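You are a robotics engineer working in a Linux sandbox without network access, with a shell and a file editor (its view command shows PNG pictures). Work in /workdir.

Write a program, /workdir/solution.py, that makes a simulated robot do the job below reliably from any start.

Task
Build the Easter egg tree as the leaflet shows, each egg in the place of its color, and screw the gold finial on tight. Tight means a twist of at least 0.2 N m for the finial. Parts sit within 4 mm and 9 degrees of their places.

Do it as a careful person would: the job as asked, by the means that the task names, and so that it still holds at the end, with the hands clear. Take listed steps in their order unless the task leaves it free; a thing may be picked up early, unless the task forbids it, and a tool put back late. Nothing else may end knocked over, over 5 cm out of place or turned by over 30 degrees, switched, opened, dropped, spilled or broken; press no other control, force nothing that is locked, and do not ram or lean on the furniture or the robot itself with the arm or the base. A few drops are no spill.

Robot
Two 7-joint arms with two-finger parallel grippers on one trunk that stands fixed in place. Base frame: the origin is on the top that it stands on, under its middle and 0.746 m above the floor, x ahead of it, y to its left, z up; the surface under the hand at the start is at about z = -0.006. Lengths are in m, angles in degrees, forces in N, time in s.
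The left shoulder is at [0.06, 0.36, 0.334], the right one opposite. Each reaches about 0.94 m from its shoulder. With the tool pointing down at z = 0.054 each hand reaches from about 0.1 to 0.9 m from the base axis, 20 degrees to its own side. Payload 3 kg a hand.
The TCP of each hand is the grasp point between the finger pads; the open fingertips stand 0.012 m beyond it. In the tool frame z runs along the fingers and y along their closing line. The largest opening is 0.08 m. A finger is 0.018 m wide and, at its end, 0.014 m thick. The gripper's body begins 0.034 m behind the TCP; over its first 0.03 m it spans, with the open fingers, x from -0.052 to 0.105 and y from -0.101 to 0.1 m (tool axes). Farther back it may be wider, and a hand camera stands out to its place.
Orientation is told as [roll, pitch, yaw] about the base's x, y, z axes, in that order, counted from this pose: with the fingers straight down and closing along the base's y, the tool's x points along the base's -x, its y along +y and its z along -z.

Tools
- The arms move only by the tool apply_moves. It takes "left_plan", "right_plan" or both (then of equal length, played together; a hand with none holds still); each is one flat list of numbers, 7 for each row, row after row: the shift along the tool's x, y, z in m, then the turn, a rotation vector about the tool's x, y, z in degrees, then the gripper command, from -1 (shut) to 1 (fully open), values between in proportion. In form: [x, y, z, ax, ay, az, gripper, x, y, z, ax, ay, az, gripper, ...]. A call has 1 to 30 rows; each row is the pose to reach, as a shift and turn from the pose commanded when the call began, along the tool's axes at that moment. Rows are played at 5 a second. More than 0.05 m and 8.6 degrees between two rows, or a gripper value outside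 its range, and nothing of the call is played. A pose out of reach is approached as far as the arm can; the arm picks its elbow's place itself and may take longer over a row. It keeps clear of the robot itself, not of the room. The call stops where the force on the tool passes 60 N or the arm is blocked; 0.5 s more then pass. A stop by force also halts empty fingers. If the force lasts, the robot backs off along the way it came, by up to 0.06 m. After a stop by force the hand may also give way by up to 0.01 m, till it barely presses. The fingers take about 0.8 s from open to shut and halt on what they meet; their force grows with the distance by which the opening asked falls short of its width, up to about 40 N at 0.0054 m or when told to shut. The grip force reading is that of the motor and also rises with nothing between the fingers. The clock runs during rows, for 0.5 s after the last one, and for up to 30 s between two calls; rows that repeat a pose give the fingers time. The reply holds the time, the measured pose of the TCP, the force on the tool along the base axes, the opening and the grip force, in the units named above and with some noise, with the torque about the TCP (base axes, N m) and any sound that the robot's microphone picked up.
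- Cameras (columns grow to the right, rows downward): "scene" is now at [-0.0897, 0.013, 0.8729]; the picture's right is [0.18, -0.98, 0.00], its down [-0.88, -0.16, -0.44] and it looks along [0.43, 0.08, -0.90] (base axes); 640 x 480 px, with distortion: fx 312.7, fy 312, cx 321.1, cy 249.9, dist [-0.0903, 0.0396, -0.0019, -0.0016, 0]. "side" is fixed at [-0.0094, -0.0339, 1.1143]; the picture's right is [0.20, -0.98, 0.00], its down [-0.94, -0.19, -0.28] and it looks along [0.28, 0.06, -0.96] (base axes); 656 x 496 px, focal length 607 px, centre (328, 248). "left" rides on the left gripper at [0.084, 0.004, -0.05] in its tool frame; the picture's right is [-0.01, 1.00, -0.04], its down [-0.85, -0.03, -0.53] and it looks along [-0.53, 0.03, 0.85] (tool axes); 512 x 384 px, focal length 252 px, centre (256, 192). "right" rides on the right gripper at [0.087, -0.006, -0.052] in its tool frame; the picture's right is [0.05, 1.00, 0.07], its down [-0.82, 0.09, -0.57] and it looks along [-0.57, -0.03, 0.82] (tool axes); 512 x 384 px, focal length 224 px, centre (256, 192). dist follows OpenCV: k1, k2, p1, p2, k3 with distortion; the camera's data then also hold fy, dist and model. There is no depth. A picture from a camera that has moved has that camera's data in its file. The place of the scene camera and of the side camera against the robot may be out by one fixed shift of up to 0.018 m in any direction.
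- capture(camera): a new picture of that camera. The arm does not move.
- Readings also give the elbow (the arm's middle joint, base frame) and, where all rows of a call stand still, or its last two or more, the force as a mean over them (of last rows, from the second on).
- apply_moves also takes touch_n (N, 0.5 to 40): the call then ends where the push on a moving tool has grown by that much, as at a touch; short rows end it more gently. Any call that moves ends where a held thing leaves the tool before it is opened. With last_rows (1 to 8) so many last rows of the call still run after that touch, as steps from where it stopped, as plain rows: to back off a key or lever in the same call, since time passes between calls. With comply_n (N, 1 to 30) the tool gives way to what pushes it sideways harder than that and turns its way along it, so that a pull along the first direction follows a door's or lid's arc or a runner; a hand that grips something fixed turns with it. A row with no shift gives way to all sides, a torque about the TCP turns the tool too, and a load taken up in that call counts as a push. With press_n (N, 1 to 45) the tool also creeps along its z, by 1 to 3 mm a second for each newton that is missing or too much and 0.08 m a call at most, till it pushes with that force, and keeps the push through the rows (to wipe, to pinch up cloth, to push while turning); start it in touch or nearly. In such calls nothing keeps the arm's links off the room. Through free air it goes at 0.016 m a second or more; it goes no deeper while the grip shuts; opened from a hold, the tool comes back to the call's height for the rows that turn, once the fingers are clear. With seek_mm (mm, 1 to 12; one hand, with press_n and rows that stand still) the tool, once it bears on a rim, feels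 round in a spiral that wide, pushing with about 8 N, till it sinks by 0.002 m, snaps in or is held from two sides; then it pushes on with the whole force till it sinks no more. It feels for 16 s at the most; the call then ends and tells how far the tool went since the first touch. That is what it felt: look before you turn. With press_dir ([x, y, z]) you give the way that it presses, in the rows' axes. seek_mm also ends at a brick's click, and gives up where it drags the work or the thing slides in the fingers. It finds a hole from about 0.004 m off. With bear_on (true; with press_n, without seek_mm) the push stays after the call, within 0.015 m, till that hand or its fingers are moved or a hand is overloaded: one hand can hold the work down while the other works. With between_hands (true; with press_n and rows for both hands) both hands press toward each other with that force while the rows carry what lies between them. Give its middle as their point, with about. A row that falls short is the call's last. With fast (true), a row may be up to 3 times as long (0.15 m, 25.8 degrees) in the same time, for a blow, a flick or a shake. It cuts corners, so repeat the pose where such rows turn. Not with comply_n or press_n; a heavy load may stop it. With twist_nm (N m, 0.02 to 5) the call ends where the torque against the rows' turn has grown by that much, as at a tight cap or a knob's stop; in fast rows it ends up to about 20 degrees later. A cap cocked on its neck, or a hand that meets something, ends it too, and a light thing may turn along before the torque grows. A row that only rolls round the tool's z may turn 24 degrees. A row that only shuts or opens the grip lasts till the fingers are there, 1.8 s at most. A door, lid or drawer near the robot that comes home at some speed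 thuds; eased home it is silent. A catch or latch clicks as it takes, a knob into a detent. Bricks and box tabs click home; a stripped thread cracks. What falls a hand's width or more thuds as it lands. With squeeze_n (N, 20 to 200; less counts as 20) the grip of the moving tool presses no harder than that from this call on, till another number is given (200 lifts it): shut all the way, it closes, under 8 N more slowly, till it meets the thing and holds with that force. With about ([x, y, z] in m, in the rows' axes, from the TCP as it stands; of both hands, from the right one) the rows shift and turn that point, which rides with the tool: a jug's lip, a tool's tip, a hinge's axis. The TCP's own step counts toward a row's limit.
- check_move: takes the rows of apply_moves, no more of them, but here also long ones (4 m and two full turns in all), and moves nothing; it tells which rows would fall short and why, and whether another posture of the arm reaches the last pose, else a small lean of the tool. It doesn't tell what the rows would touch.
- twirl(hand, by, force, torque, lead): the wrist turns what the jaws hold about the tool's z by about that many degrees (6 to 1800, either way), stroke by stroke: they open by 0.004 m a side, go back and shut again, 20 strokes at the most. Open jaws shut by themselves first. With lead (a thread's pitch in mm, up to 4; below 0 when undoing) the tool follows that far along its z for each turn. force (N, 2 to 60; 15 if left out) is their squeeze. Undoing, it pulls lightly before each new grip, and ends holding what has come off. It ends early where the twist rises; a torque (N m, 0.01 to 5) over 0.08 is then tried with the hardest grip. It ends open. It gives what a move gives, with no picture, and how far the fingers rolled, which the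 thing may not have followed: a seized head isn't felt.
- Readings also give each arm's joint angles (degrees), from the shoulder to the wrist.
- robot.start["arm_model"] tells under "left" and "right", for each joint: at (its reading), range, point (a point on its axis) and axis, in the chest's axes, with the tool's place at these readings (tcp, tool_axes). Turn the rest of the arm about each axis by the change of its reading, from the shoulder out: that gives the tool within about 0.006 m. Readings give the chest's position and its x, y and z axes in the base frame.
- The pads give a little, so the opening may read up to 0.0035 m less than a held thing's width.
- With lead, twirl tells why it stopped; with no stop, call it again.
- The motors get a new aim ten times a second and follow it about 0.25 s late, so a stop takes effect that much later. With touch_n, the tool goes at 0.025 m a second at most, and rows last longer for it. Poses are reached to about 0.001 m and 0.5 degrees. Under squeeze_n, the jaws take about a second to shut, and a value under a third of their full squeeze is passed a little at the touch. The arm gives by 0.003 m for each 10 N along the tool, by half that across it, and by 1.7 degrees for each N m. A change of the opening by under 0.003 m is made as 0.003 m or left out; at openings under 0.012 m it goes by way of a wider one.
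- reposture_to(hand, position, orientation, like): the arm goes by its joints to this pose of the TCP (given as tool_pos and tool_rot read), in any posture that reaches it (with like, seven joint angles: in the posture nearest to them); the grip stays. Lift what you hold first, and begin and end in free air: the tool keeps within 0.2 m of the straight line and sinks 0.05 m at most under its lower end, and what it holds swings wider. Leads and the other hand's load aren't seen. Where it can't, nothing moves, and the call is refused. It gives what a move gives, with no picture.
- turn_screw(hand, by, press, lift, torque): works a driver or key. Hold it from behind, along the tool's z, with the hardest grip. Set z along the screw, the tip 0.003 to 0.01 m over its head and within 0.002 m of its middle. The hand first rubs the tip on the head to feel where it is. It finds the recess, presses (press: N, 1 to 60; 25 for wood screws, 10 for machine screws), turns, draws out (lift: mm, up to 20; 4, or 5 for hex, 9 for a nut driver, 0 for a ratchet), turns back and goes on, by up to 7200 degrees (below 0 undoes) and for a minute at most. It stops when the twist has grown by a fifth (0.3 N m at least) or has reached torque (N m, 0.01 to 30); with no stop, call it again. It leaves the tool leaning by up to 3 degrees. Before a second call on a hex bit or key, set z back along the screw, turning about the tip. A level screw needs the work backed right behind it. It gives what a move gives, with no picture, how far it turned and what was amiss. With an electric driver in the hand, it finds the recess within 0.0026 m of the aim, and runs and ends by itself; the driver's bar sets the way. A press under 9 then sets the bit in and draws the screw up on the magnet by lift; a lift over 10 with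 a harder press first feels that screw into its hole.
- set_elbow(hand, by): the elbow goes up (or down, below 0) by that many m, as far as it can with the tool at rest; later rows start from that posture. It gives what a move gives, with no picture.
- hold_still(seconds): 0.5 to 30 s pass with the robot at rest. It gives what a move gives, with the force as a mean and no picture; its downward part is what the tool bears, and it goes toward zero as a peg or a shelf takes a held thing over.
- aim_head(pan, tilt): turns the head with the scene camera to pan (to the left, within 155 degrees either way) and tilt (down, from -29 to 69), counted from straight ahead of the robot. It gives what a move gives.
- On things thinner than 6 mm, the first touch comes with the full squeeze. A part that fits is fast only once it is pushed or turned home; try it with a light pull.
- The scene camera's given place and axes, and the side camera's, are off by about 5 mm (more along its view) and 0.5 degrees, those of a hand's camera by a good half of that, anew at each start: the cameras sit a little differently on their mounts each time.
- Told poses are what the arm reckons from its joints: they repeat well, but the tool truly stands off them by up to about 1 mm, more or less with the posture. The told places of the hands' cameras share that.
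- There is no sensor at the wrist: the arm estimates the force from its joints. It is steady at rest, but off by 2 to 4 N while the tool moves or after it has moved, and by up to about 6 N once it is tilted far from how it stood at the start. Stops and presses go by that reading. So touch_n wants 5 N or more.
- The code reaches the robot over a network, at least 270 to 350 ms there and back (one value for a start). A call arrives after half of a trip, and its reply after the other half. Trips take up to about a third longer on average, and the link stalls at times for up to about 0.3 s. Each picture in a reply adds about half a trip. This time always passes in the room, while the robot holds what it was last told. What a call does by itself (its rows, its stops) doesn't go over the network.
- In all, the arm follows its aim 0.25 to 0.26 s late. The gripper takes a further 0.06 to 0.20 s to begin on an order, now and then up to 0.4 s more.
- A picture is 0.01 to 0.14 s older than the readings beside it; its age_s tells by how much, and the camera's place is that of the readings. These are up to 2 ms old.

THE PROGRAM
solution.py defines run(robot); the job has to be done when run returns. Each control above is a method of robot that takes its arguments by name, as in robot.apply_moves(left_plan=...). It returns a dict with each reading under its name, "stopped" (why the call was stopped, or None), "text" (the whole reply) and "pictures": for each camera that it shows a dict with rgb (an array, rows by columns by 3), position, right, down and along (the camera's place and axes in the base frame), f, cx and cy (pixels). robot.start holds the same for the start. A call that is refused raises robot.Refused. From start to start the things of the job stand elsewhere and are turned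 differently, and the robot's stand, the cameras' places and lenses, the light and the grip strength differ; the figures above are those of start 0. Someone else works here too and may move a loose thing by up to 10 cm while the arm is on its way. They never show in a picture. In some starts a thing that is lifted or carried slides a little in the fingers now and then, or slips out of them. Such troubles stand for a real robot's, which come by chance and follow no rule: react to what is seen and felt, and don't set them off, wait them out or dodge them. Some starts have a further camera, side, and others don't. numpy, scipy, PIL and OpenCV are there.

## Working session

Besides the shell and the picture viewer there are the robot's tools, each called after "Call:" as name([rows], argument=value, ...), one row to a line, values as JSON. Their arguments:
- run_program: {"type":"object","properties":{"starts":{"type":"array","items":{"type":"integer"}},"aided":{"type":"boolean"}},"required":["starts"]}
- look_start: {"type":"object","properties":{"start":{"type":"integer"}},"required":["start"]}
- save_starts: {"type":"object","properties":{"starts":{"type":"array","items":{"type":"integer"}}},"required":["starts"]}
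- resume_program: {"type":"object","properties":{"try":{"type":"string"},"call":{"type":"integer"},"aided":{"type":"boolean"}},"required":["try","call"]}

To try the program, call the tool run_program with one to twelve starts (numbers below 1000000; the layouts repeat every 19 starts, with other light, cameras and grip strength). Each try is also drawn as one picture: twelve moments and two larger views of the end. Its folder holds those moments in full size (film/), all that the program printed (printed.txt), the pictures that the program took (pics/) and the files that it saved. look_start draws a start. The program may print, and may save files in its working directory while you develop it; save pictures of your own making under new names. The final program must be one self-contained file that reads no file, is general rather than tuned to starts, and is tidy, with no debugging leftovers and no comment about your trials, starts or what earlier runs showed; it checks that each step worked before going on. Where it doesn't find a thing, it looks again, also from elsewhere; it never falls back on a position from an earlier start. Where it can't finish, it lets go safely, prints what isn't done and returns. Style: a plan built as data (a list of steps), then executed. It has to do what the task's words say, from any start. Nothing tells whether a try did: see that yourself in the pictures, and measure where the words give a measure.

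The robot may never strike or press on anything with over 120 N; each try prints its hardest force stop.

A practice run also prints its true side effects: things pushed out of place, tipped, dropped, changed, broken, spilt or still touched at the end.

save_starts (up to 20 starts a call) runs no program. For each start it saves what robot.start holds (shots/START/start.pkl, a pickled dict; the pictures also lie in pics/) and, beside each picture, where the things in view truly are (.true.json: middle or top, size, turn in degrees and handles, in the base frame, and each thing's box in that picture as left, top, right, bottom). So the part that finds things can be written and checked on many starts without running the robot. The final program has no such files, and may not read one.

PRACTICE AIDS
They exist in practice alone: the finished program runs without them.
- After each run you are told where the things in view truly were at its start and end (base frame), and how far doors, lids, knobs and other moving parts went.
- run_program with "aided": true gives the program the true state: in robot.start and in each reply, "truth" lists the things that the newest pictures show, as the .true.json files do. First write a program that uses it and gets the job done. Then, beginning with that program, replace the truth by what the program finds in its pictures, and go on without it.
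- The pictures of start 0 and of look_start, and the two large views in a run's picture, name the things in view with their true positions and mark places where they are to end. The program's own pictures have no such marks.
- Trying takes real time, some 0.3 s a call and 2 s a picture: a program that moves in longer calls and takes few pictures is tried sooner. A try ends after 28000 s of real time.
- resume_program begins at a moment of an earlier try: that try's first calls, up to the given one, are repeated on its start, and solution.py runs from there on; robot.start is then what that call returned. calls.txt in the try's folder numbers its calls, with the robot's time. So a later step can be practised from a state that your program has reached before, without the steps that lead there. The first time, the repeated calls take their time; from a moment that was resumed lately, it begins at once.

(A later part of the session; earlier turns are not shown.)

```bash
cd /workdir && cat src/p8_job.py
```

```text
# ---------------------------------------------------------------- building the tree

@dataclass(eq=False)
class Step:
    """One entry of the plan: the action, the parts that would do, and their seat on the stand or on an earlier step's part."""
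    text: str
    action: object
    parts: list = field(default_factory=list)
    seat: Pose = None
    on: "Step" = None
    thing: Thing = None
    done: bool = False


class Builder:
    TRIES = 6

    def __init__(self, robot):
        self.robot = robot
        self.arms = [Arm(robot, side) for side in SIDES]
        self.arms[0].other, self.arms[1].other = self.arms[::-1]
        self.eyes = Eyes(robot, self.arms)
        self.bench = self.finder = self.planner = self.handler = None
        self.plan = []

    def prepare(self):
        """Surveys the bench, reads the leaflet and draws up the plan."""
        pictures = self.eyes.survey()
        self.bench, self.finder = self.eyes.bench, self.eyes.finder
        self.plan = make_plan(self.bench.kit, self.eyes.read_leaflet(pictures))
        self.bench.things = list(dict.fromkeys(thing for step in self.plan for thing in step.parts))
        self.finder.find_lost(pictures)
        self.eyes.search()
        self.planner = Planner(self.bench, self.arms)
        self.handler = Handler(self.eyes, self.planner)

    def carry_out(self):
        for step in self.plan:
            if not self.attempt(step) and step.action not in (Builder.clear_ground, Builder.set_egg):
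                break

    def attempt(self, step):
        """Carries out a step. After a trouble it looks anew at how things stand, and tries again."""
        for tried in range(self.TRIES):
            try:
                self.handler.get_clear()
                pictures = self.measure_tree() if tried else []
                missing = step.thing and step.thing.state == "lost" and step.action is not Builder.screw_on
                if not (missing and self.sits(step, pictures)):
                    self.eyes.search()
                    step.action(self, step)
                step.done = True
            except Exception as trouble:
                print(f"To {step.text}: {trouble}.")
                self.handler.blame()
            if step.done:
                break
        return step.done

    def finish(self):
        """Lets go, brings the hands clear and tells what is not done."""
        chores = [self.handler.get_clear, self.handler.give_up] if self.handler else []
        for chore in chores + [arm.park for arm in self.arms]:
            try:
                chore()
            except Exception as trouble:
                print(f"To come clear: {trouble}.")
        undone = [step.text for step in self.plan if not step.done] if self.plan else ["build the tree"]
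        print("Not done: " + "; ".join(undone) if undone else "The tree is built and its finial is tight.")

    # -- where things belong, and whether they are there

    def place(self, step):
        """Where a step's part belongs, as the tree stands now."""
        place = self.bench.stand.pose @ step.seat
        if step.on and step.on.thing.kind == "branch":
            branch = step.on.thing
            pegs = branch.pose([branch.shape.peg, branch.shape.peg * (-1, 1, 1)])
            place.p = min(pegs, key=lambda peg: length(peg - place.p)) + step.parts[0].shape.foot * EZ
        return place

    def sight_post(self, pictures):
        """Corrects the tree's place by the stand, or by the top bead once the post is hidden."""
        stand = self.bench.stand
        beads = sorted((thing for thing in self.bench.having("built") if thing.kind == "bead"), key=lambda bead: -bead.pose.p[2])
        for mark in [beads[0], stand] if len(beads) == len(Kit.PEG_RADII) else [stand, *beads]:
            found = self.finder.fit(mark, pictures, leeway((2, 2, 0.6), 0))
            if found.support > Finder.SURE:
                return self.bench.move_tree(stand.pose.shifted(found.pose.p - mark.pose.p))
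        raise Trouble("the tree is not where it was")

    def sight_branch(self, branch, pictures, degrees=1.5):
        found = self.finder.fit(branch, pictures, leeway((1.2, 1.2, 0.8), (0.4, 0.4, degrees)))
        if found.support > Finder.SURE:
            branch.pose = found.pose
        return found.support > Finder.SURE

    def measure_tree(self):
        """Looks at the tree from several sides, and measures where it stands and how it is turned. Gives the pictures."""
        stand, arm = self.bench.stand, min(self.arms, key=lambda arm: arm.parked)
        pictures = self.eyes.round_tree(arm, 0.11, 0.27, 50, (90, 40, -20))
        for ring in range(7):
            found = max((self.finder.fit(stand, pictures, leeway((6, 6, 0.5), 0), stand.pose.shifted(shift))
                         for shift in circle(6 * ring + 1) * ring * 0.018), key=Fit.evidence)
            if found.support > Finder.SURE + 0.1:
                self.bench.move_tree(found.pose)
                break
        branches = [thing for thing in self.bench.having("built") if thing.kind == "branch"]
        if branches:
            lowest = branches[0]
            found = max((self.finder.fit(lowest, pictures, leeway(1, (0.3, 0.3, 3)), lowest.pose @ Pose(turn(EZ, yaw)))
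                         for yaw in range(-48, 49, 8)), key=Fit.evidence)
            yaw = wrap(heading(found.pose.x) - heading(lowest.pose.x))
            if found.support > Finder.SURE:
                self.bench.move_tree(stand.pose @ Pose(turn(EZ, yaw)))
        for branch in branches:
            self.sight_branch(branch, pictures, 4)
        return pictures

    def sits(self, step, pictures):
        """Whether the pictures show a step's part in its place; None if they do not show enough of that place."""
        thing, place = step.thing, self.place(step)
        found = self.finder.fit(thing, pictures, leeway((1.5, 1.5, 2), (1.5, 1.5, 3) if thing.kind == "branch" else (2, 2, 0)), place)
        if found.count < 25:
            return None
        if found.support < Finder.SURE or length(found.pose.p - place.p) > 3.5 * MM or found.pose.angle_to(place) > 8:
            return False
        yaw = wrap(heading(found.pose.x) - heading(place.x))
        thing.pose, thing.state = place @ Pose(turn(EZ, yaw)), "built"
        return True

    def confirm(self, step, pictures=()):
        """Whether a step's part is in its place, by these pictures or else by more. If not, the part is lost."""
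        if not (self.sits(step, pictures) or self.sits(step, self.measure_tree())):
            step.thing.state = "lost"
        return step.thing.state == "built"

    # -- the actions

    def clear_ground(self, _):
        """Moves away what the growing tree would cover or put out of reach."""
        tree = np.vstack([placed(self.bench.stand.pose @ step.seat, step.parts[0].shape.balls) for step in self.plan if step.seat])
        shade = Obstacles(balls=[tree * (1, 1, 0, 1)])
        for thing in self.bench.things:
            if thing.kind != "branch" and thing.state == "loose":
                now, later = ((Planner(self.bench, self.arms, balls).to_take(thing) or (99,))[0] for balls in (NO_BALLS, tree))
                if later > max(3, now + 1) or shade.gap(thing.pose.p[None] * (1, 1, 0))[0] < 0.04:
                    self.handler.set_aside(thing)

    def mount(self, step, goal, sight, slack):
        self.handler.fetch(step.parts, goal)
        step.thing = self.handler.thing
        return self.handler.lower(goal, sight, slack, tries=7)

    def leave(self, step, way):
        self.handler.let_go(way, "lost")
        step.thing.pose, step.thing.state = self.place(step), "built"
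        if not self.confirm(step, [self.eyes.capture(way.arm)]):
            raise Trouble(f"the {step.thing.name} is not seen in its place")

    def over_post(self, step, height):
        """A Goal on the post at this height, and a sight for it."""
        def sight(pictures):
            self.sight_post(pictures)
            return self.bench.stand.pose @ seat

        seat = Pose(step.seat.R, height * EZ)
        rise = self.bench.kit.stand.top + step.parts[0].shape.foot + 5 * MM - height
        return Goal(self.bench.stand.pose @ seat, rise, on_tree=True), sight

    def thread_branch(self, step):
        self.leave(step, self.mount(step, *self.over_post(step, step.seat.p[2]), slack=4 * MM))

    def thread_bead(self, step):
        """The bead is led down the post as far as the hand's palm allows, and slides the rest."""
        height = max(step.seat.p[2], self.bench.kit.stand.top - 28 * MM)
        self.leave(step, self.mount(step, *self.over_post(step, height), slack=5 * MM))

    def set_egg(self, step):
        def sight(pictures):
            if not self.sight_branch(step.on.thing, pictures):
                self.sight_post(pictures)
            return self.place(step)

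        goal = Goal(self.place(step), Kit.PEG * self.bench.kit.mm + 4 * MM, on_tree=True)
        self.leave(step, self.mount(step, goal, sight, slack=3 * MM))

    def screw_on(self, step):
        """A finial that does not come tight as it should is taken off again, to be started anew."""
        goal, sight = self.over_post(step, step.seat.p[2] + 6 * self.bench.kit.mm)
        way = self.mount(step, goal, sight, slack=3 * MM)
        screwing, staying_on = Screwing(way.arm, step.thing.pose.p), False
        try:
            with self.tree_held(way.arm.other):
                staying_on = True
                step.done = screwing.tighten()
                if not step.done:
                    screwing.undo()
                    staying_on = False
                    raise Trouble("the finial does not run down its thread")
        finally:
            if staying_on:
                step.thing.pose = self.place(step)
                self.handler.let_go(way, "built" if step.done else "lost")
        self.measure_tree()

    @contextmanager
    def tree_held(self, arm):
        """Holds the tree by the end of a low branch, so that it does not turn with the finial."""
        turner, load = arm.other, arm.other.load
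        turner.staying, turner.load = True, np.vstack([ball_ring(0.085, z, 0.032, 18) for z in (-0.062, -0.12)])
        try:
            branches = [thing for thing in self.bench.having("built") if thing.kind == "branch"][:2]
            ways = [(*found, branch) for branch in branches if (found := self.planner.to_take(branch, arms=[arm]))]
            if not ways:
                raise Trouble("the other hand cannot reach the tree to hold it")
            _, way, branch = min(ways, key=lambda entry: entry[0])
            self.handler.way = way
            arm.open_to(way.opening)
            arm.travel(way.posture)
            before = branch.pose
            self.sight_branch(branch, [self.eyes.capture(arm)], 2)
            path = [branch.pose @ before.inv @ pose for pose in way.path]
            try:
                if arm.feel(path[1], touch=8) or arm.feel(path[2], touch=8):
                    raise Trouble("the other hand met something on its way to the tree")
                arm.trim(path[2])
                arm.shut(30)
                if abs(arm.width - way.width) > 5 * MM:
                    raise Trouble("the other hand did not close on the branch")
                yield
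            finally:
                arm.open_to(way.opening)
                arm.move(path[1], path[0], step=0.014)
        finally:
            turner.staying, turner.load = False, load

    def inspect(self, _):
        """A last look at every part; an egg that is not in its place is set again."""
        pictures = self.measure_tree()
        for step in self.plan:
            if step.done and step.thing and self.sits(step, pictures) is False and not self.confirm(step):
                step.done = False
                if step.action is Builder.set_egg:
                    self.attempt(step)


def make_plan(kit, layout):
    """The steps in the leaflet's order. The layout gives each branch's heading on the sheet and its eggs' colours."""
    def seat(height, yaw=0.0, out=0.0):
        return Pose(turn(EZ, yaw), (height * EZ + out * level(yaw)) * kit.mm)

    beads = [Thing("bead", kit.bead, WOOD) for _ in layout]
    eggs = [Thing(colour_name(colour) + " egg", kit.egg, colour) for _, colours in layout for colour in colours]
    frame, trimming = [], []
    for tier, (size, shape, (drawn, colours)) in enumerate(zip(("longest", "long", "short", "shortest"), kit.branches, layout)):
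        yaw, top = drawn - 90, Kit.COLLAR + tier * Kit.PITCH + Kit.BAR
        branch = Step(f"thread on the {size} branch", Builder.thread_branch, [Thing(size + " branch", shape, WHITE)],
                      seat(top - Kit.BAR / 2, yaw))
        frame += [branch, Step(f"thread a bead on the {size} branch", Builder.thread_bead, beads, seat(top + kit.bead.foot / kit.mm))]
        for end, colour in zip((0, 180), colours):
            trimming.append(Step(f"set the {colour_name(colour)} egg on the {size} branch", Builder.set_egg,
                                 [egg for egg in eggs if hue_gap(egg.colour, colour) < 20],
                                 seat(top + kit.egg.foot / kit.mm, yaw + end, Kit.PEG_RADII[tier]), on=branch))
    finial = Step("screw the finial on tight", Builder.screw_on, [Thing("finial", kit.finial, GOLD)],
                  seat(Kit.COLLAR + len(layout) * Kit.PITCH + kit.finial.foot / kit.mm))
    return [Step("clear the ground round the stand", Builder.clear_ground), *frame, finial, *trimming,
            Step("look the tree over", Builder.inspect)]


def run(robot):
    builder = Builder(robot)
    try:
        builder.prepare()
        builder.carry_out()
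    except Exception as trouble:
        print(f"Cannot go on: {trouble}.")
    builder.finish()
```

```bash
cd /workdir && cat src/p7_hands.py
```

```text
# ---------------------------------------------------------------- choosing how to take and to put

@dataclass(eq=False)
class Goal:
    """Where a thing is to be let go, and from how far above it comes down."""
    pose: Pose
    rise: float
    on_tree: bool = False
    rigid: bool = False  # whether a round thing has to keep its turn about its own axis
    costs: dict = field(default_factory=dict)

    def seats(self, shape, hold):
        """The tool's poses that bring a held shape here."""
        if shape.kind == "branch":
            return [self.pose @ Pose(turn(EZ, yaw)) @ hold.inv for yaw in (0, 180)]
        if self.rigid:
            return [self.pose @ hold.inv]
        yaws = range(0, 360, 15) if self.pose.z[2] > 0.9 else heading(self.pose.z) + np.array([0, 180])
        leans = (0,) if self.on_tree or angle_between(hold.z, -EZ) < 25 else (0, 8, 16)
        return [self.tool(shape, hold, tool_axes(yaw), lean) for yaw in yaws for lean in leans]

    def tool(self, shape, hold, near, lean=20):
        """The tool's pose, turned least from the axes near, that brings a held shape here. On the ground it rights itself from a lean."""
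        if shape.kind == "branch" or self.rigid:
            return min(self.seats(shape, hold), key=Pose(near).angle_to)
        R = swing(near @ hold.z, self.pose.z) @ near
        if self.on_tree:
            return Pose(R, self.pose.p - R @ hold.p)
        R = Pose(R).toward(Pose(near), lean / max(Pose(R).angle_to(Pose(near)), lean, 1)).R
        return Pose(R, self.pose.p + (shape.depth_below(R @ hold.R) - shape.depth_below(self.pose.R)) * EZ - R @ hold.p)


@dataclass
class Way:
    """Poses for the tool to go through, the last being where the fingers shut or open."""
    arm: Arm
    path: list
    opening: float
    width: float
    onward: list = field(default_factory=list)
    posture: np.ndarray = None


def grips(shape, pose, anyhow):
    """(cost, tool pose, width between the fingers) for each way of gripping a shape; anyhow adds those unfit for mounting it."""
    if shape.kind == "branch":
        radius, bar, pad = shape.peg[0], shape.radius * 1.13, shape.radius * 1.75
        spots = [(out / 0.08, out, bar) for out in np.arange(0.026, radius - 0.02, 0.007)] + [(3 if anyhow else 9, radius, pad)]
        up = turn(EX, 0 if pose.z[2] > 0 else 180)
        leans = [(cost, tool_axes(180, tilt)) for cost, tilt in ((0.4, 0), (0.1, -10), (0.1, -20), (1.2, -30), (1, -40))]
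        leans += [(0.5, tool_axes(0, tilt)) for tilt in (40, 50, 60) if anyhow]
        return [(cost + more + lift / 8, pose @ Pose(up @ turn(EZ, end)) @ Pose(axes, (out, 0, lift * MM)), width)
                for cost, out, width in spots for end in (0, 180) for more, axes in leans for lift in (2, 5, 8, 10)]
    width, waist = 2 * shape.radius, pose(shape.waist * EZ)
    if pose.z[2] > 0.95:
        found = [(lift / 6, Pose(tool_axes(yaw, tilt), waist + lift * MM * EZ), width)
                 for yaw in range(0, 360, 15) for tilt in range(-30, 61, 10) for lift in (2, 5.5)]
    else:
        found = [((lift + along) / 8, Pose(tool_axes(heading(pose.z) + yaw, tilt), waist + (lift * EZ + along * pose.z) * MM), width)
                 for yaw in (0, 180) for tilt in range(-35, 61, 5) for lift in (1.5, 3.5, 5.5) for along in (0, 5)]
    return found + (skew_grips(shape, pose) if anyhow else [])


def skew_grips(shape, pose):
    """Grips of a round shape from any side, for where there is little room."""
    skin, found = pose(shape.skin), []
    for skew, roll in itertools.product(range(0, 180, 15), (0, -12, 12)):
        frame = turn(EZ, heading(pose.z) + skew) @ turn(EX, roll)
        across = skin @ frame[:, 1]
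        middle = np.mean([skin[np.abs(across - end) < 1.5 * MM].mean(0) for end in (across.min(), across.max())], axis=0)
        askew = min(1, 2 * abs(frame[:, 1] @ pose.z))
        for flip, tilt in itertools.product((0, 180), range(-30, 71, 10)):
            R = frame @ tool_axes(flip, tilt)
            for lift, back in (0.5, 0), (3, 0), (5.5, 0), (2, 6.5):
                cost = abs(roll) / 6 + (1 + 2 * askew) * (1 + lift / 8 + back / 4)
                found.append((cost, Pose(R, middle + (lift * EZ - back * R[:, 2]) * MM), round(np.ptp(across), 3)))
    return found


def crowding(gaps, least, ample):
    """The cost of clearances: none where they are ample, endless below the least."""
    return np.where(gaps < least, np.inf, 2.5 * np.maximum(0, 1 - gaps / ample) ** 2).sum(-1)


class Planner:
    LEAST, AMPLE = np.array([3, 0]) * MM, np.array([22, 8]) * MM  # round the hand's body and round the fingers
    HARD = 8  # the cost from which a way counts as cramped

    def __init__(self, bench, arms, reserved=NO_BALLS):
        self.bench, self.arms, self.reserved = bench, arms, reserved

    def best_way(self, thing, options, paths, sequel=None):
        """The cheapest Way among (cost, arm, last pose, width) options.

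        paths gives the (cost, path, onward poses, load) that lead to a last pose, and sequel the cost of what comes after.
        """
        around = self.bench.obstacles([thing], ground=False) + Obstacles(balls=[self.reserved])
        ground, sifted = self.bench.ground(), []
        spare = 0 if thing.state == "held" else 0.8 * MM
        least = self.LEAST + spare
        for arm, width in {(option[1], option[3]): None for option in options}:
            costs, poses = zip(*[(cost, pose) for cost, whose, pose, wide in options if whose is arm and wide == width])
            R, p = stacked(poses)
            costs = costs + arm.misgivings(R, p)
            under_body = arm.hand.body_gap(R, p, ground) - MM
            for extra, opening in (0, width + 14 * MM), (0.7, width + 6.5 * MM):
                high = np.nonzero(np.minimum(under_body, arm.hand.finger_gap(R, p, ground, opening)) > 0.5 * MM + spare)[0]
                if len(high):
                    tight = crowding(arm.hand_gaps(R[high], p[high], around, opening)[:, :2], least, self.AMPLE)
                    sifted += [(costs[k] + extra + more, arm, poses[k], opening, width) for k, more in zip(high, tight)]

        def look_ahead(arm, last, _, width):
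            return sequel(arm, last, width) if sequel else 0, None

        def judge(arm, last, opening, width):
            for cost, path, onward, load in paths(arm, last):
                gaps = arm.hand_gaps(*stacked(densify(path + onward, 0.012)), around, opening, load)
                if (gaps[:, :2] >= least).all() and gaps[:, 2].min() >= min(gaps[-1, 2], 0) - MM:
                    found = arm.posture_for(path + onward, around + ground)
                    there = arm.hand_gaps(*stacked([last]), around, opening)[0]
                    cost += np.subtract(*crowding(np.array([gaps.min(0), there])[:, :2], least, self.AMPLE))
                    return found and (cost + found[0], Way(arm, path, opening, width, onward, found[1]))
            return None

        return cheapest(sifted, look_ahead, judge)

    def to_take(self, thing, goal=None, pose=None, arms=None):
        """(cost, Way) for taking a thing so that it can be put at the goal, or None."""
        pose = pose or thing.pose

        def paths(arm, grip):
            load = placed(grip.inv @ pose, thing.shape.balls) if thing.state != "built" else NO_BALLS
            for cost, lift, away in (0, 14, -grip.z), (0.2, 14, EZ), (1, 2, unit(-grip.z * (1, 1, 0.02))):
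                lifted = grip.shifted(lift * MM * EZ)
                yield cost, [lifted.shifted(0.055 * away), lifted, grip], [], load

        def cost_to_put(arm, grip, width, exact=False):
            hold = grip.inv @ pose
            along = hold.inv.p[0 if thing.kind == "branch" else 2]
            key = arm.side, round(abs(along) / 0.004), *np.round(20 * (hold.R.ravel() if goal.rigid else hold.z))
            if exact or key not in goal.costs:
                goal.costs[key] = (self.to_put(arm, thing, hold, width, goal) or (np.inf,))[0]
            return goal.costs[key]

        ways = grips(thing.shape, pose, anyhow=not (goal and goal.on_tree))
        if goal and not goal.rigid:
            ways = [way for way in ways if abs(way[1].y @ pose.z) < 0.24]
        options = [(cost + 0.3 * arm.parked, arm, grip, width) for arm in arms or self.arms for cost, grip, width in ways]
        while True:
            found = self.best_way(thing, options, paths, goal and cost_to_put)
            if not (found and goal) or np.isfinite(cost_to_put(found[1].arm, found[1].path[-1], found[1].width, exact=True)):
                return found

    def to_put(self, arm, thing, hold, width, goal):
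        """(cost, Way) for putting a held thing at the goal, or None."""
        def paths(arm, seat):
            above = seat.shifted(goal.rise * EZ)
            for cost, away in (0, -seat.z), (0.5, EZ):
                looks = [above.shifted(0.05 * away + aside * seat.y) for aside in ((0.022, -0.018) if goal.on_tree else (0,))]
                yield cost, [*looks, above, seat], [seat.shifted(0.06 * away)], NO_BALLS

        options = []
        for seat in goal.seats(thing.shape, hold):
            tilt = np.degrees(np.arctan2(seat.x[2], -seat.z[2]))
            liked, allowed = {"egg": (30, 75), "bead": (0, 36), "finial": (0, 3), "branch": (-15, 40)}[thing.kind]
            if not goal.on_tree or abs(tilt - liked) < allowed:
                lean = angle_between(seat.R @ hold.z, goal.pose.z)
                options.append((abs(tilt - liked) / 25 if goal.on_tree else abs(tilt) / 60 + lean / 10, arm, seat, width))
        return self.best_way(thing, options, paths)

    def free_spots(self, thing, count=8):
        """Places on the mat or the table with room round them, the best first."""
        bench = self.bench
        points = lattice(bench.mat, (-0.28, -0.44), (0.15, 0.44), 0.015).reshape(-1, 3)
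        points[:, 2] = bench.floor(points)
        around = bench.obstacles([thing], ground=False) + Obstacles(balls=[swollen(fixed_parts(self.arms), 0.08)])
        flat = np.ptp(bench.floor(points[:, None] + 0.03 * circle(8)), axis=1) == 0
        points = points[flat & (around.gap(points + 0.008 * EZ) > 0.022) & (length(points - bench.stand.pose.p) > 0.2)]
        cost = (length(points - thing.pose.p) + 2 * np.abs(points[:, 1]) + 40 * (bench.mat.p[2] - points[:, 2])
                - 30 * np.minimum(around.gap(points + 0.05 * EZ), 0.08))
        points, chosen = points[np.argsort(cost)], []
        while len(points) and len(chosen) < count:
            chosen.append(points[0])
            points = points[length(points - points[0]) > 0.07]
        return chosen

    def to_set_aside(self, thing, goal=None):
        """A Way to take a thing and a Goal on free ground, from where it is easier to bring to the goal; or None."""
        def standing_up():
            for spot in spots:
                standing = resting(thing.shape, spot, np.eye(3))
                if self.to_take(thing, goal, standing.pose) and (found := self.to_take(thing, standing)):
                    yield *found, standing

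        def as_it_lies():
            for spot, yaw in itertools.product(spots[:4], range(0, 360, 60)):
                lying = resting(thing.shape, spot, turn(EZ, yaw) @ thing.pose.R, rigid=True)
                later = self.to_take(thing, resting(thing.shape, spot, np.eye(3)), lying.pose)
                if later and later[0] < self.HARD and (found := self.to_take(thing, lying)):
                    yield found[0] + 2, found[1], lying

        spots = self.free_spots(thing)
        choices = list(itertools.islice(standing_up(), 1))
        if not thing.upright and not (choices and choices[0][0] < self.HARD):
            choices += itertools.islice(as_it_lies(), 1)
        return min(choices, key=lambda choice: choice[0])[1:] if choices else None


def resting(shape, spot, R, rigid=False):
    return Goal(Pose(R, spot + shape.depth_below(R) * EZ), 14 * MM, rigid=rigid)


# ---------------------------------------------------------------- taking and putting

class Handler:
    """Moves one thing at a time, and knows how to get the hand clear at any moment."""

    SQUEEZE = {"branch": 40, "bead": 30, "egg": 30, "finial": 30}
    NUDGES = np.vstack([np.zeros((2, 3)), 1.3 * MM * circle(5), 2.4 * MM * circle(7)])

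    def __init__(self, eyes, planner):
        self.eyes, self.finder, self.planner = eyes, eyes.finder, planner
        self.arm = self.way = self.thing = self.hold = self.width = self.lay = None
        self.way_out = []

    def follow(self, arm, thing, path):
        """Looks at the thing that is to be taken, and carries the path over to where it is seen."""
        before, picture = thing.pose, self.eyes.capture(arm)
        self.finder.check_neighbours(thing, picture)
        if not self.finder.look_again(thing, picture) or length(thing.pose.p - before.p) > 7 * MM:
            raise Trouble(f"the {thing.name} is not where it was")
        if self.eyes.bench.having("lost"):
            raise Trouble("something nearby is not where it was")
        axis = 0 if thing.kind == "branch" else 2
        yaw = heading(thing.pose.R[:, axis]) - heading(before.R[:, axis]) if abs(before.R[2, axis]) < 0.9 else 0
        return [pose.turned_about(before.p, turn(EZ, yaw)).shifted(thing.pose.p - before.p) for pose in path]

    def take(self, thing, way):
        self.arm = arm = way.arm
        self.way = way
        arm.open_to(way.opening)
        arm.travel(way.posture)
        path = self.follow(arm, thing, way.path)
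        for k in 1, 2:
            self.way_out = path[:k][::-1]
            if arm.feel(path[k], touch=8) and length(arm.tool.p - path[2].p) > 2 * MM:
                thing.state = "lost"
                raise Trouble(f"the hand met something on its way to the {thing.name}")
        path = self.follow(arm, thing, path)
        arm.trim(path[2])
        arm.shut(self.SQUEEZE[thing.kind])
        if not -5 * MM < arm.width - way.width < 2.5 * MM:
            thing.state = "lost"
            arm.open_to(way.opening)
            raise Trouble(f"the fingers did not close on the {thing.name}")
        hold = arm.tool.inv @ thing.pose
        if hold.angle_to(squared(thing.shape, hold)) < 11:
            hold = squared(thing.shape, hold)
        self.thing, self.width, self.lay, thing.state = thing, way.width, thing.pose, "held"
        self.set_hold(hold)
        self.withdraw()

    def set_hold(self, hold):
        self.hold, self.arm.load = hold, placed(hold, self.thing.shape.balls)

    def withdraw(self):
        poses, self.way_out = self.way_out, []
        if poses:
            self.arm.move(*poses, step=0.014)

    def look_past_load(self):
        """A picture, after measuring in it how the held thing sits now."""
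        arm, thing = self.arm, self.thing
        picture = self.eyes.capture(arm)
        thing.pose = arm.tool @ self.hold
        if not self.finder.in_hand(thing, picture, arm.tool):
            print(f"The {thing.name} is hard to make out in the hand.")
        self.set_hold(arm.tool.inv @ thing.pose)
        return picture

    def approach(self, goal, sight):
        """Brings the held thing near the goal, which sight corrects from the pictures. Gives the Way and the true seat."""
        arm, thing = self.arm, self.thing
        for _ in range(4):
            found = self.planner.to_put(arm, thing, self.hold, self.width, goal)
            if not found:
                break
            self.way = way = found[1]
            arm.travel(way.posture)
            pictures = []
            for k, pose in enumerate(way.path[:-2]):
                if k:
                    arm.move(pose)
                pictures.append(self.look_past_load())
            if sight:
                goal.pose = sight(pictures)
            seat = goal.tool(thing.shape, self.hold, way.path[-1].R)
            if seat.angle_to(way.path[-1]) < 4 and length(seat.p - way.path[-1].p) < 4 * MM:
                return way, seat
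        raise Trouble(f"the {thing.name} cannot be put down as it sits in the hand")

    def lower(self, goal, sight=None, slack=3 * MM, tries=1):
        """Lowers the held thing till it bears, at most slack above the goal. Gives the Way."""
        arm = self.arm
        for nudge in self.NUDGES[:tries]:
            way, seat = self.approach(goal, sight)
            above = seat.shifted(nudge + goal.rise * EZ)
            self.way_out = [above, way.path[-3]]
            arm.move(above.shifted(5 * MM * EZ), above, step=0.014)
            arm.trim(above)
            heights = [goal.rise - 18 * MM, 0] if self.thing.kind == "branch" and goal.on_tree else [0]
            if all(self.sinks(goal, seat, height, slack) for height in heights):
                return way
            self.withdraw()
        raise Trouble(f"the {self.thing.name} does not go down to its place")

    def sinks(self, goal, seat, height, slack):
        """Feels down to a height over the seat; tells whether the hand got there and the thing went along."""
        arm, thing, before = self.arm, self.thing, self.hold
        depth = arm.tool.p[2] - seat.p[2] - height + 2 * MM
        arm.feel(arm.aim.shifted(-depth * EZ), touch=8 if thing.kind == "branch" else 6, step=0.005 if goal.rise > 0.03 else 0.002)
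        thing.pose = arm.tool @ before
        if arm.tool.p[2] - seat.p[2] - height > slack:
            return False
        if goal.on_tree:
            self.look_past_load()
        return (arm.tool.R @ (self.hold.p - before.p))[2] < slack + MM and angle_between(self.hold.z, before.z) < 12

    def let_go(self, way, state):
        arm, thing = self.arm, self.thing
        self.thing, self.way, thing.state, arm.load = None, None, state, NO_BALLS
        self.way_out = [arm.aim.shifted(way.onward[0].p - way.path[-1].p)]
        arm.open_to(way.opening)
        self.withdraw()

    def put_down(self, goal):
        """Sets the held thing on the ground, and sees how it has come to rest."""
        thing = self.thing
        self.let_go(self.lower(goal, slack=6 * MM), "lost")
        picture = self.eyes.capture(self.arm)
        found = self.finder.recognise(thing.shape, goal.pose(thing.shape.waist * EZ), [picture], thing.colour) \
            if thing.kind != "branch" else self.finder.fit(thing, [picture], leeway(3, 3))
        if found.support > 0.5:
            thing.pose, thing.state = found.pose, "loose"
        self.eyes.search()

    def set_aside(self, thing, goal=None):
        """Moves a thing to where it is easier to take, or else one of the things that hem it in."""
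        near = [other for other in self.eyes.bench.having("loose")
                if other is not thing and other.kind != "branch" and length(other.pose.p - thing.pose.p) < 0.12 + thing.shape.reach]
        for moved in [thing, *sorted(near, key=lambda other: length(other.pose.p - thing.pose.p))]:
            found = self.planner.to_take(moved) and self.planner.to_set_aside(moved, goal if moved is thing else None)
            if found:
                self.take(moved, found[0])
                return self.put_down(found[1])
        raise Trouble(f"the {thing.name} is out of the hands' reach")

    def fetch(self, things, goal):
        """Takes whichever of these things is easiest to bring to the goal, moving it first if need be."""
        for _ in range(6):
            loose = [thing for thing in things if thing.state == "loose"]
            ways = [(*found, thing) for thing in loose if (found := self.planner.to_take(thing, goal))]
            if ways:
                _, way, thing = min(ways, key=lambda entry: entry[0])
                return self.take(thing, way)
            if not loose:
                raise Trouble("the part for it is not to be found")
            self.set_aside(min(loose, key=lambda thing: (self.planner.to_take(thing) or (99,))[0] - 2 * thing.upright), goal)
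        raise Trouble("the part does not come to stand so that it can be taken")

    def blame(self):
        """Notes the way on which the trouble arose, so that another one is preferred next time."""
        if self.way:
            self.way.arm.failures.append(self.way.path[-1])
        self.way = None

    def get_clear(self):
        """Backs the hand out from wherever it is, and sets down what it still holds."""
        thing = self.thing
        try:
            self.withdraw()
            if thing and len(self.arm.load):
                self.put_down(self.nearest_rest())
        finally:
            if self.thing and not len(self.arm.load):
                self.thing, thing.state, thing.pose = None, "lost", self.arm.tool @ self.hold

    def nearest_rest(self):
        """A Goal on free ground for the held thing: standing, or else as it lay, or else as it hangs under the hand."""
        thing, bench, spots = self.thing, self.eyes.bench, self.planner.free_spots(self.thing, 14)
        options = [(rank / 3, resting(thing.shape, spot, np.eye(3))) for rank, spot in enumerate(spots)]
        options += [(cost + rank / 3, resting(thing.shape, spot, turn(EZ, yaw) @ R, rigid=True))
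                    for cost, R in ((3, self.lay.R), (12, DOWN @ self.hold.R))
                    for rank, spot in enumerate(spots) for yaw in range(0, 360, 45)]

        def judge(goal):
            balls = placed(goal.pose, thing.shape.balls)
            room, under = (obstacles.gap(balls[:, :3]) - balls[:, 3] for obstacles in (bench.obstacles(ground=False), bench.ground()))
            if room.min() < 3 * MM or under.min() < -3 * MM:
                return None
            found = self.planner.to_put(self.arm, thing, self.hold, self.width, goal)
            return found and (found[0], goal)

        best = cheapest(options, judge, near_enough=2.5)
        if not best:
            raise Trouble(f"there is no room to set the {thing.name} down")
        return best[1]

    def give_up(self):
        """Lowers what the hand still holds, just where it is, till it bears; and lets go."""
        if self.thing:
            arm, above = self.arm, self.arm.aim
            arm.feel(above.shifted((self.eyes.bench.floor(above.p) - above.p[2]) * EZ))
            self.let_go(Way(arm, [arm.aim], self.width + 14 * MM, self.width, [above]), "lost")


class Screwing:
    """Turns a finial that the hand holds on its stud, stroke by stroke."""

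    LEAD = 1.25 * MM / 360
    TIGHT, HARDEST = 0.4, 0.6  # N m; well over what is asked, since the readings are rough
    FEWEST, MOST = 2.5 * 360, 8 * 360  # degrees after which a well started thread comes tight
    PULL = 16  # degrees

    def __init__(self, arm, centre):
        self.arm, self.centre, self.height, self.width = arm, centre, arm.tool.p[2], arm.width
        self.turned = 0.0

    def grip_again(self, sense, room):
        """Shuts the fingers, after rolling them back if the wrist has less room than that."""
        arm = self.arm
        sunk = np.clip(self.turned * self.LEAD, 0, 7 * MM)
        centred = Pose(swing(arm.aim.z, -EZ) @ arm.aim.R, (*self.centre[:2], self.height - sunk))
        if length(centred.p - arm.aim.p) > 0.3 * MM or centred.angle_to(arm.aim) > 0.3:
            arm.play([centred])
        if arm.roll_room(sense) < room:
            arm.roll(self.centre, -sense * arm.roll_room(-sense))
        arm.shut(200)
        if abs(arm.width - self.width) > 3 * MM:
            raise Trouble("the finial has left the stud")

    def stroke(self, degrees, pace=20.0, **options):
        self.turned += self.arm.roll(self.centre, degrees, degrees * self.LEAD, pace, **options)

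    def release(self):
        """Opens the fingers, and gives the twist that they bore."""
        bearing = self.arm.twist()
        self.arm.open_to(self.width + 12 * MM)
        return bearing - self.arm.twist()

    def pull(self):
        """A short slow stroke, no harder than is good for the thread. Gives its twist, read at rest; the fingers end open."""
        idle = self.arm.twist()
        for share in 0.5, 0.25, 0.25:
            if self.arm.twist() - idle < self.HARDEST:
                self.stroke(share * self.PULL, pace=4)
        return self.release()

    def tighten(self):
        """Tells whether the finial has run down its thread and come tight. It is spun for as long as it runs freely."""
        twists = [0.0]
        while len(twists) < 30 and self.turned < self.MOST:
            if len(twists) > 1:
                self.grip_again(1, self.PULL if twists[-1] > 0.15 else 120)
            if twists[-1] <= 0.15:
                self.stroke(self.arm.roll_room(1), twist_nm=0.3)
            twists.append(self.pull())
            if twists[-2] > 0.15 and twists[-1] > self.TIGHT or min(twists[-6:]) > 0.6 * self.TIGHT:
                print(f"The finial takes {twists[-1]:.2f} N m after {self.turned / 360:.1f} turns.")
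                return self.turned > self.FEWEST
        return False

    def undo(self):
        """Turns the finial off its thread again. The fingers end shut on it."""
        self.turned = min(self.turned, 6 * 360)
        while self.turned > -90:
            self.release()
            self.grip_again(-1, 120)
            self.stroke(-self.arm.roll_room(-1))
```

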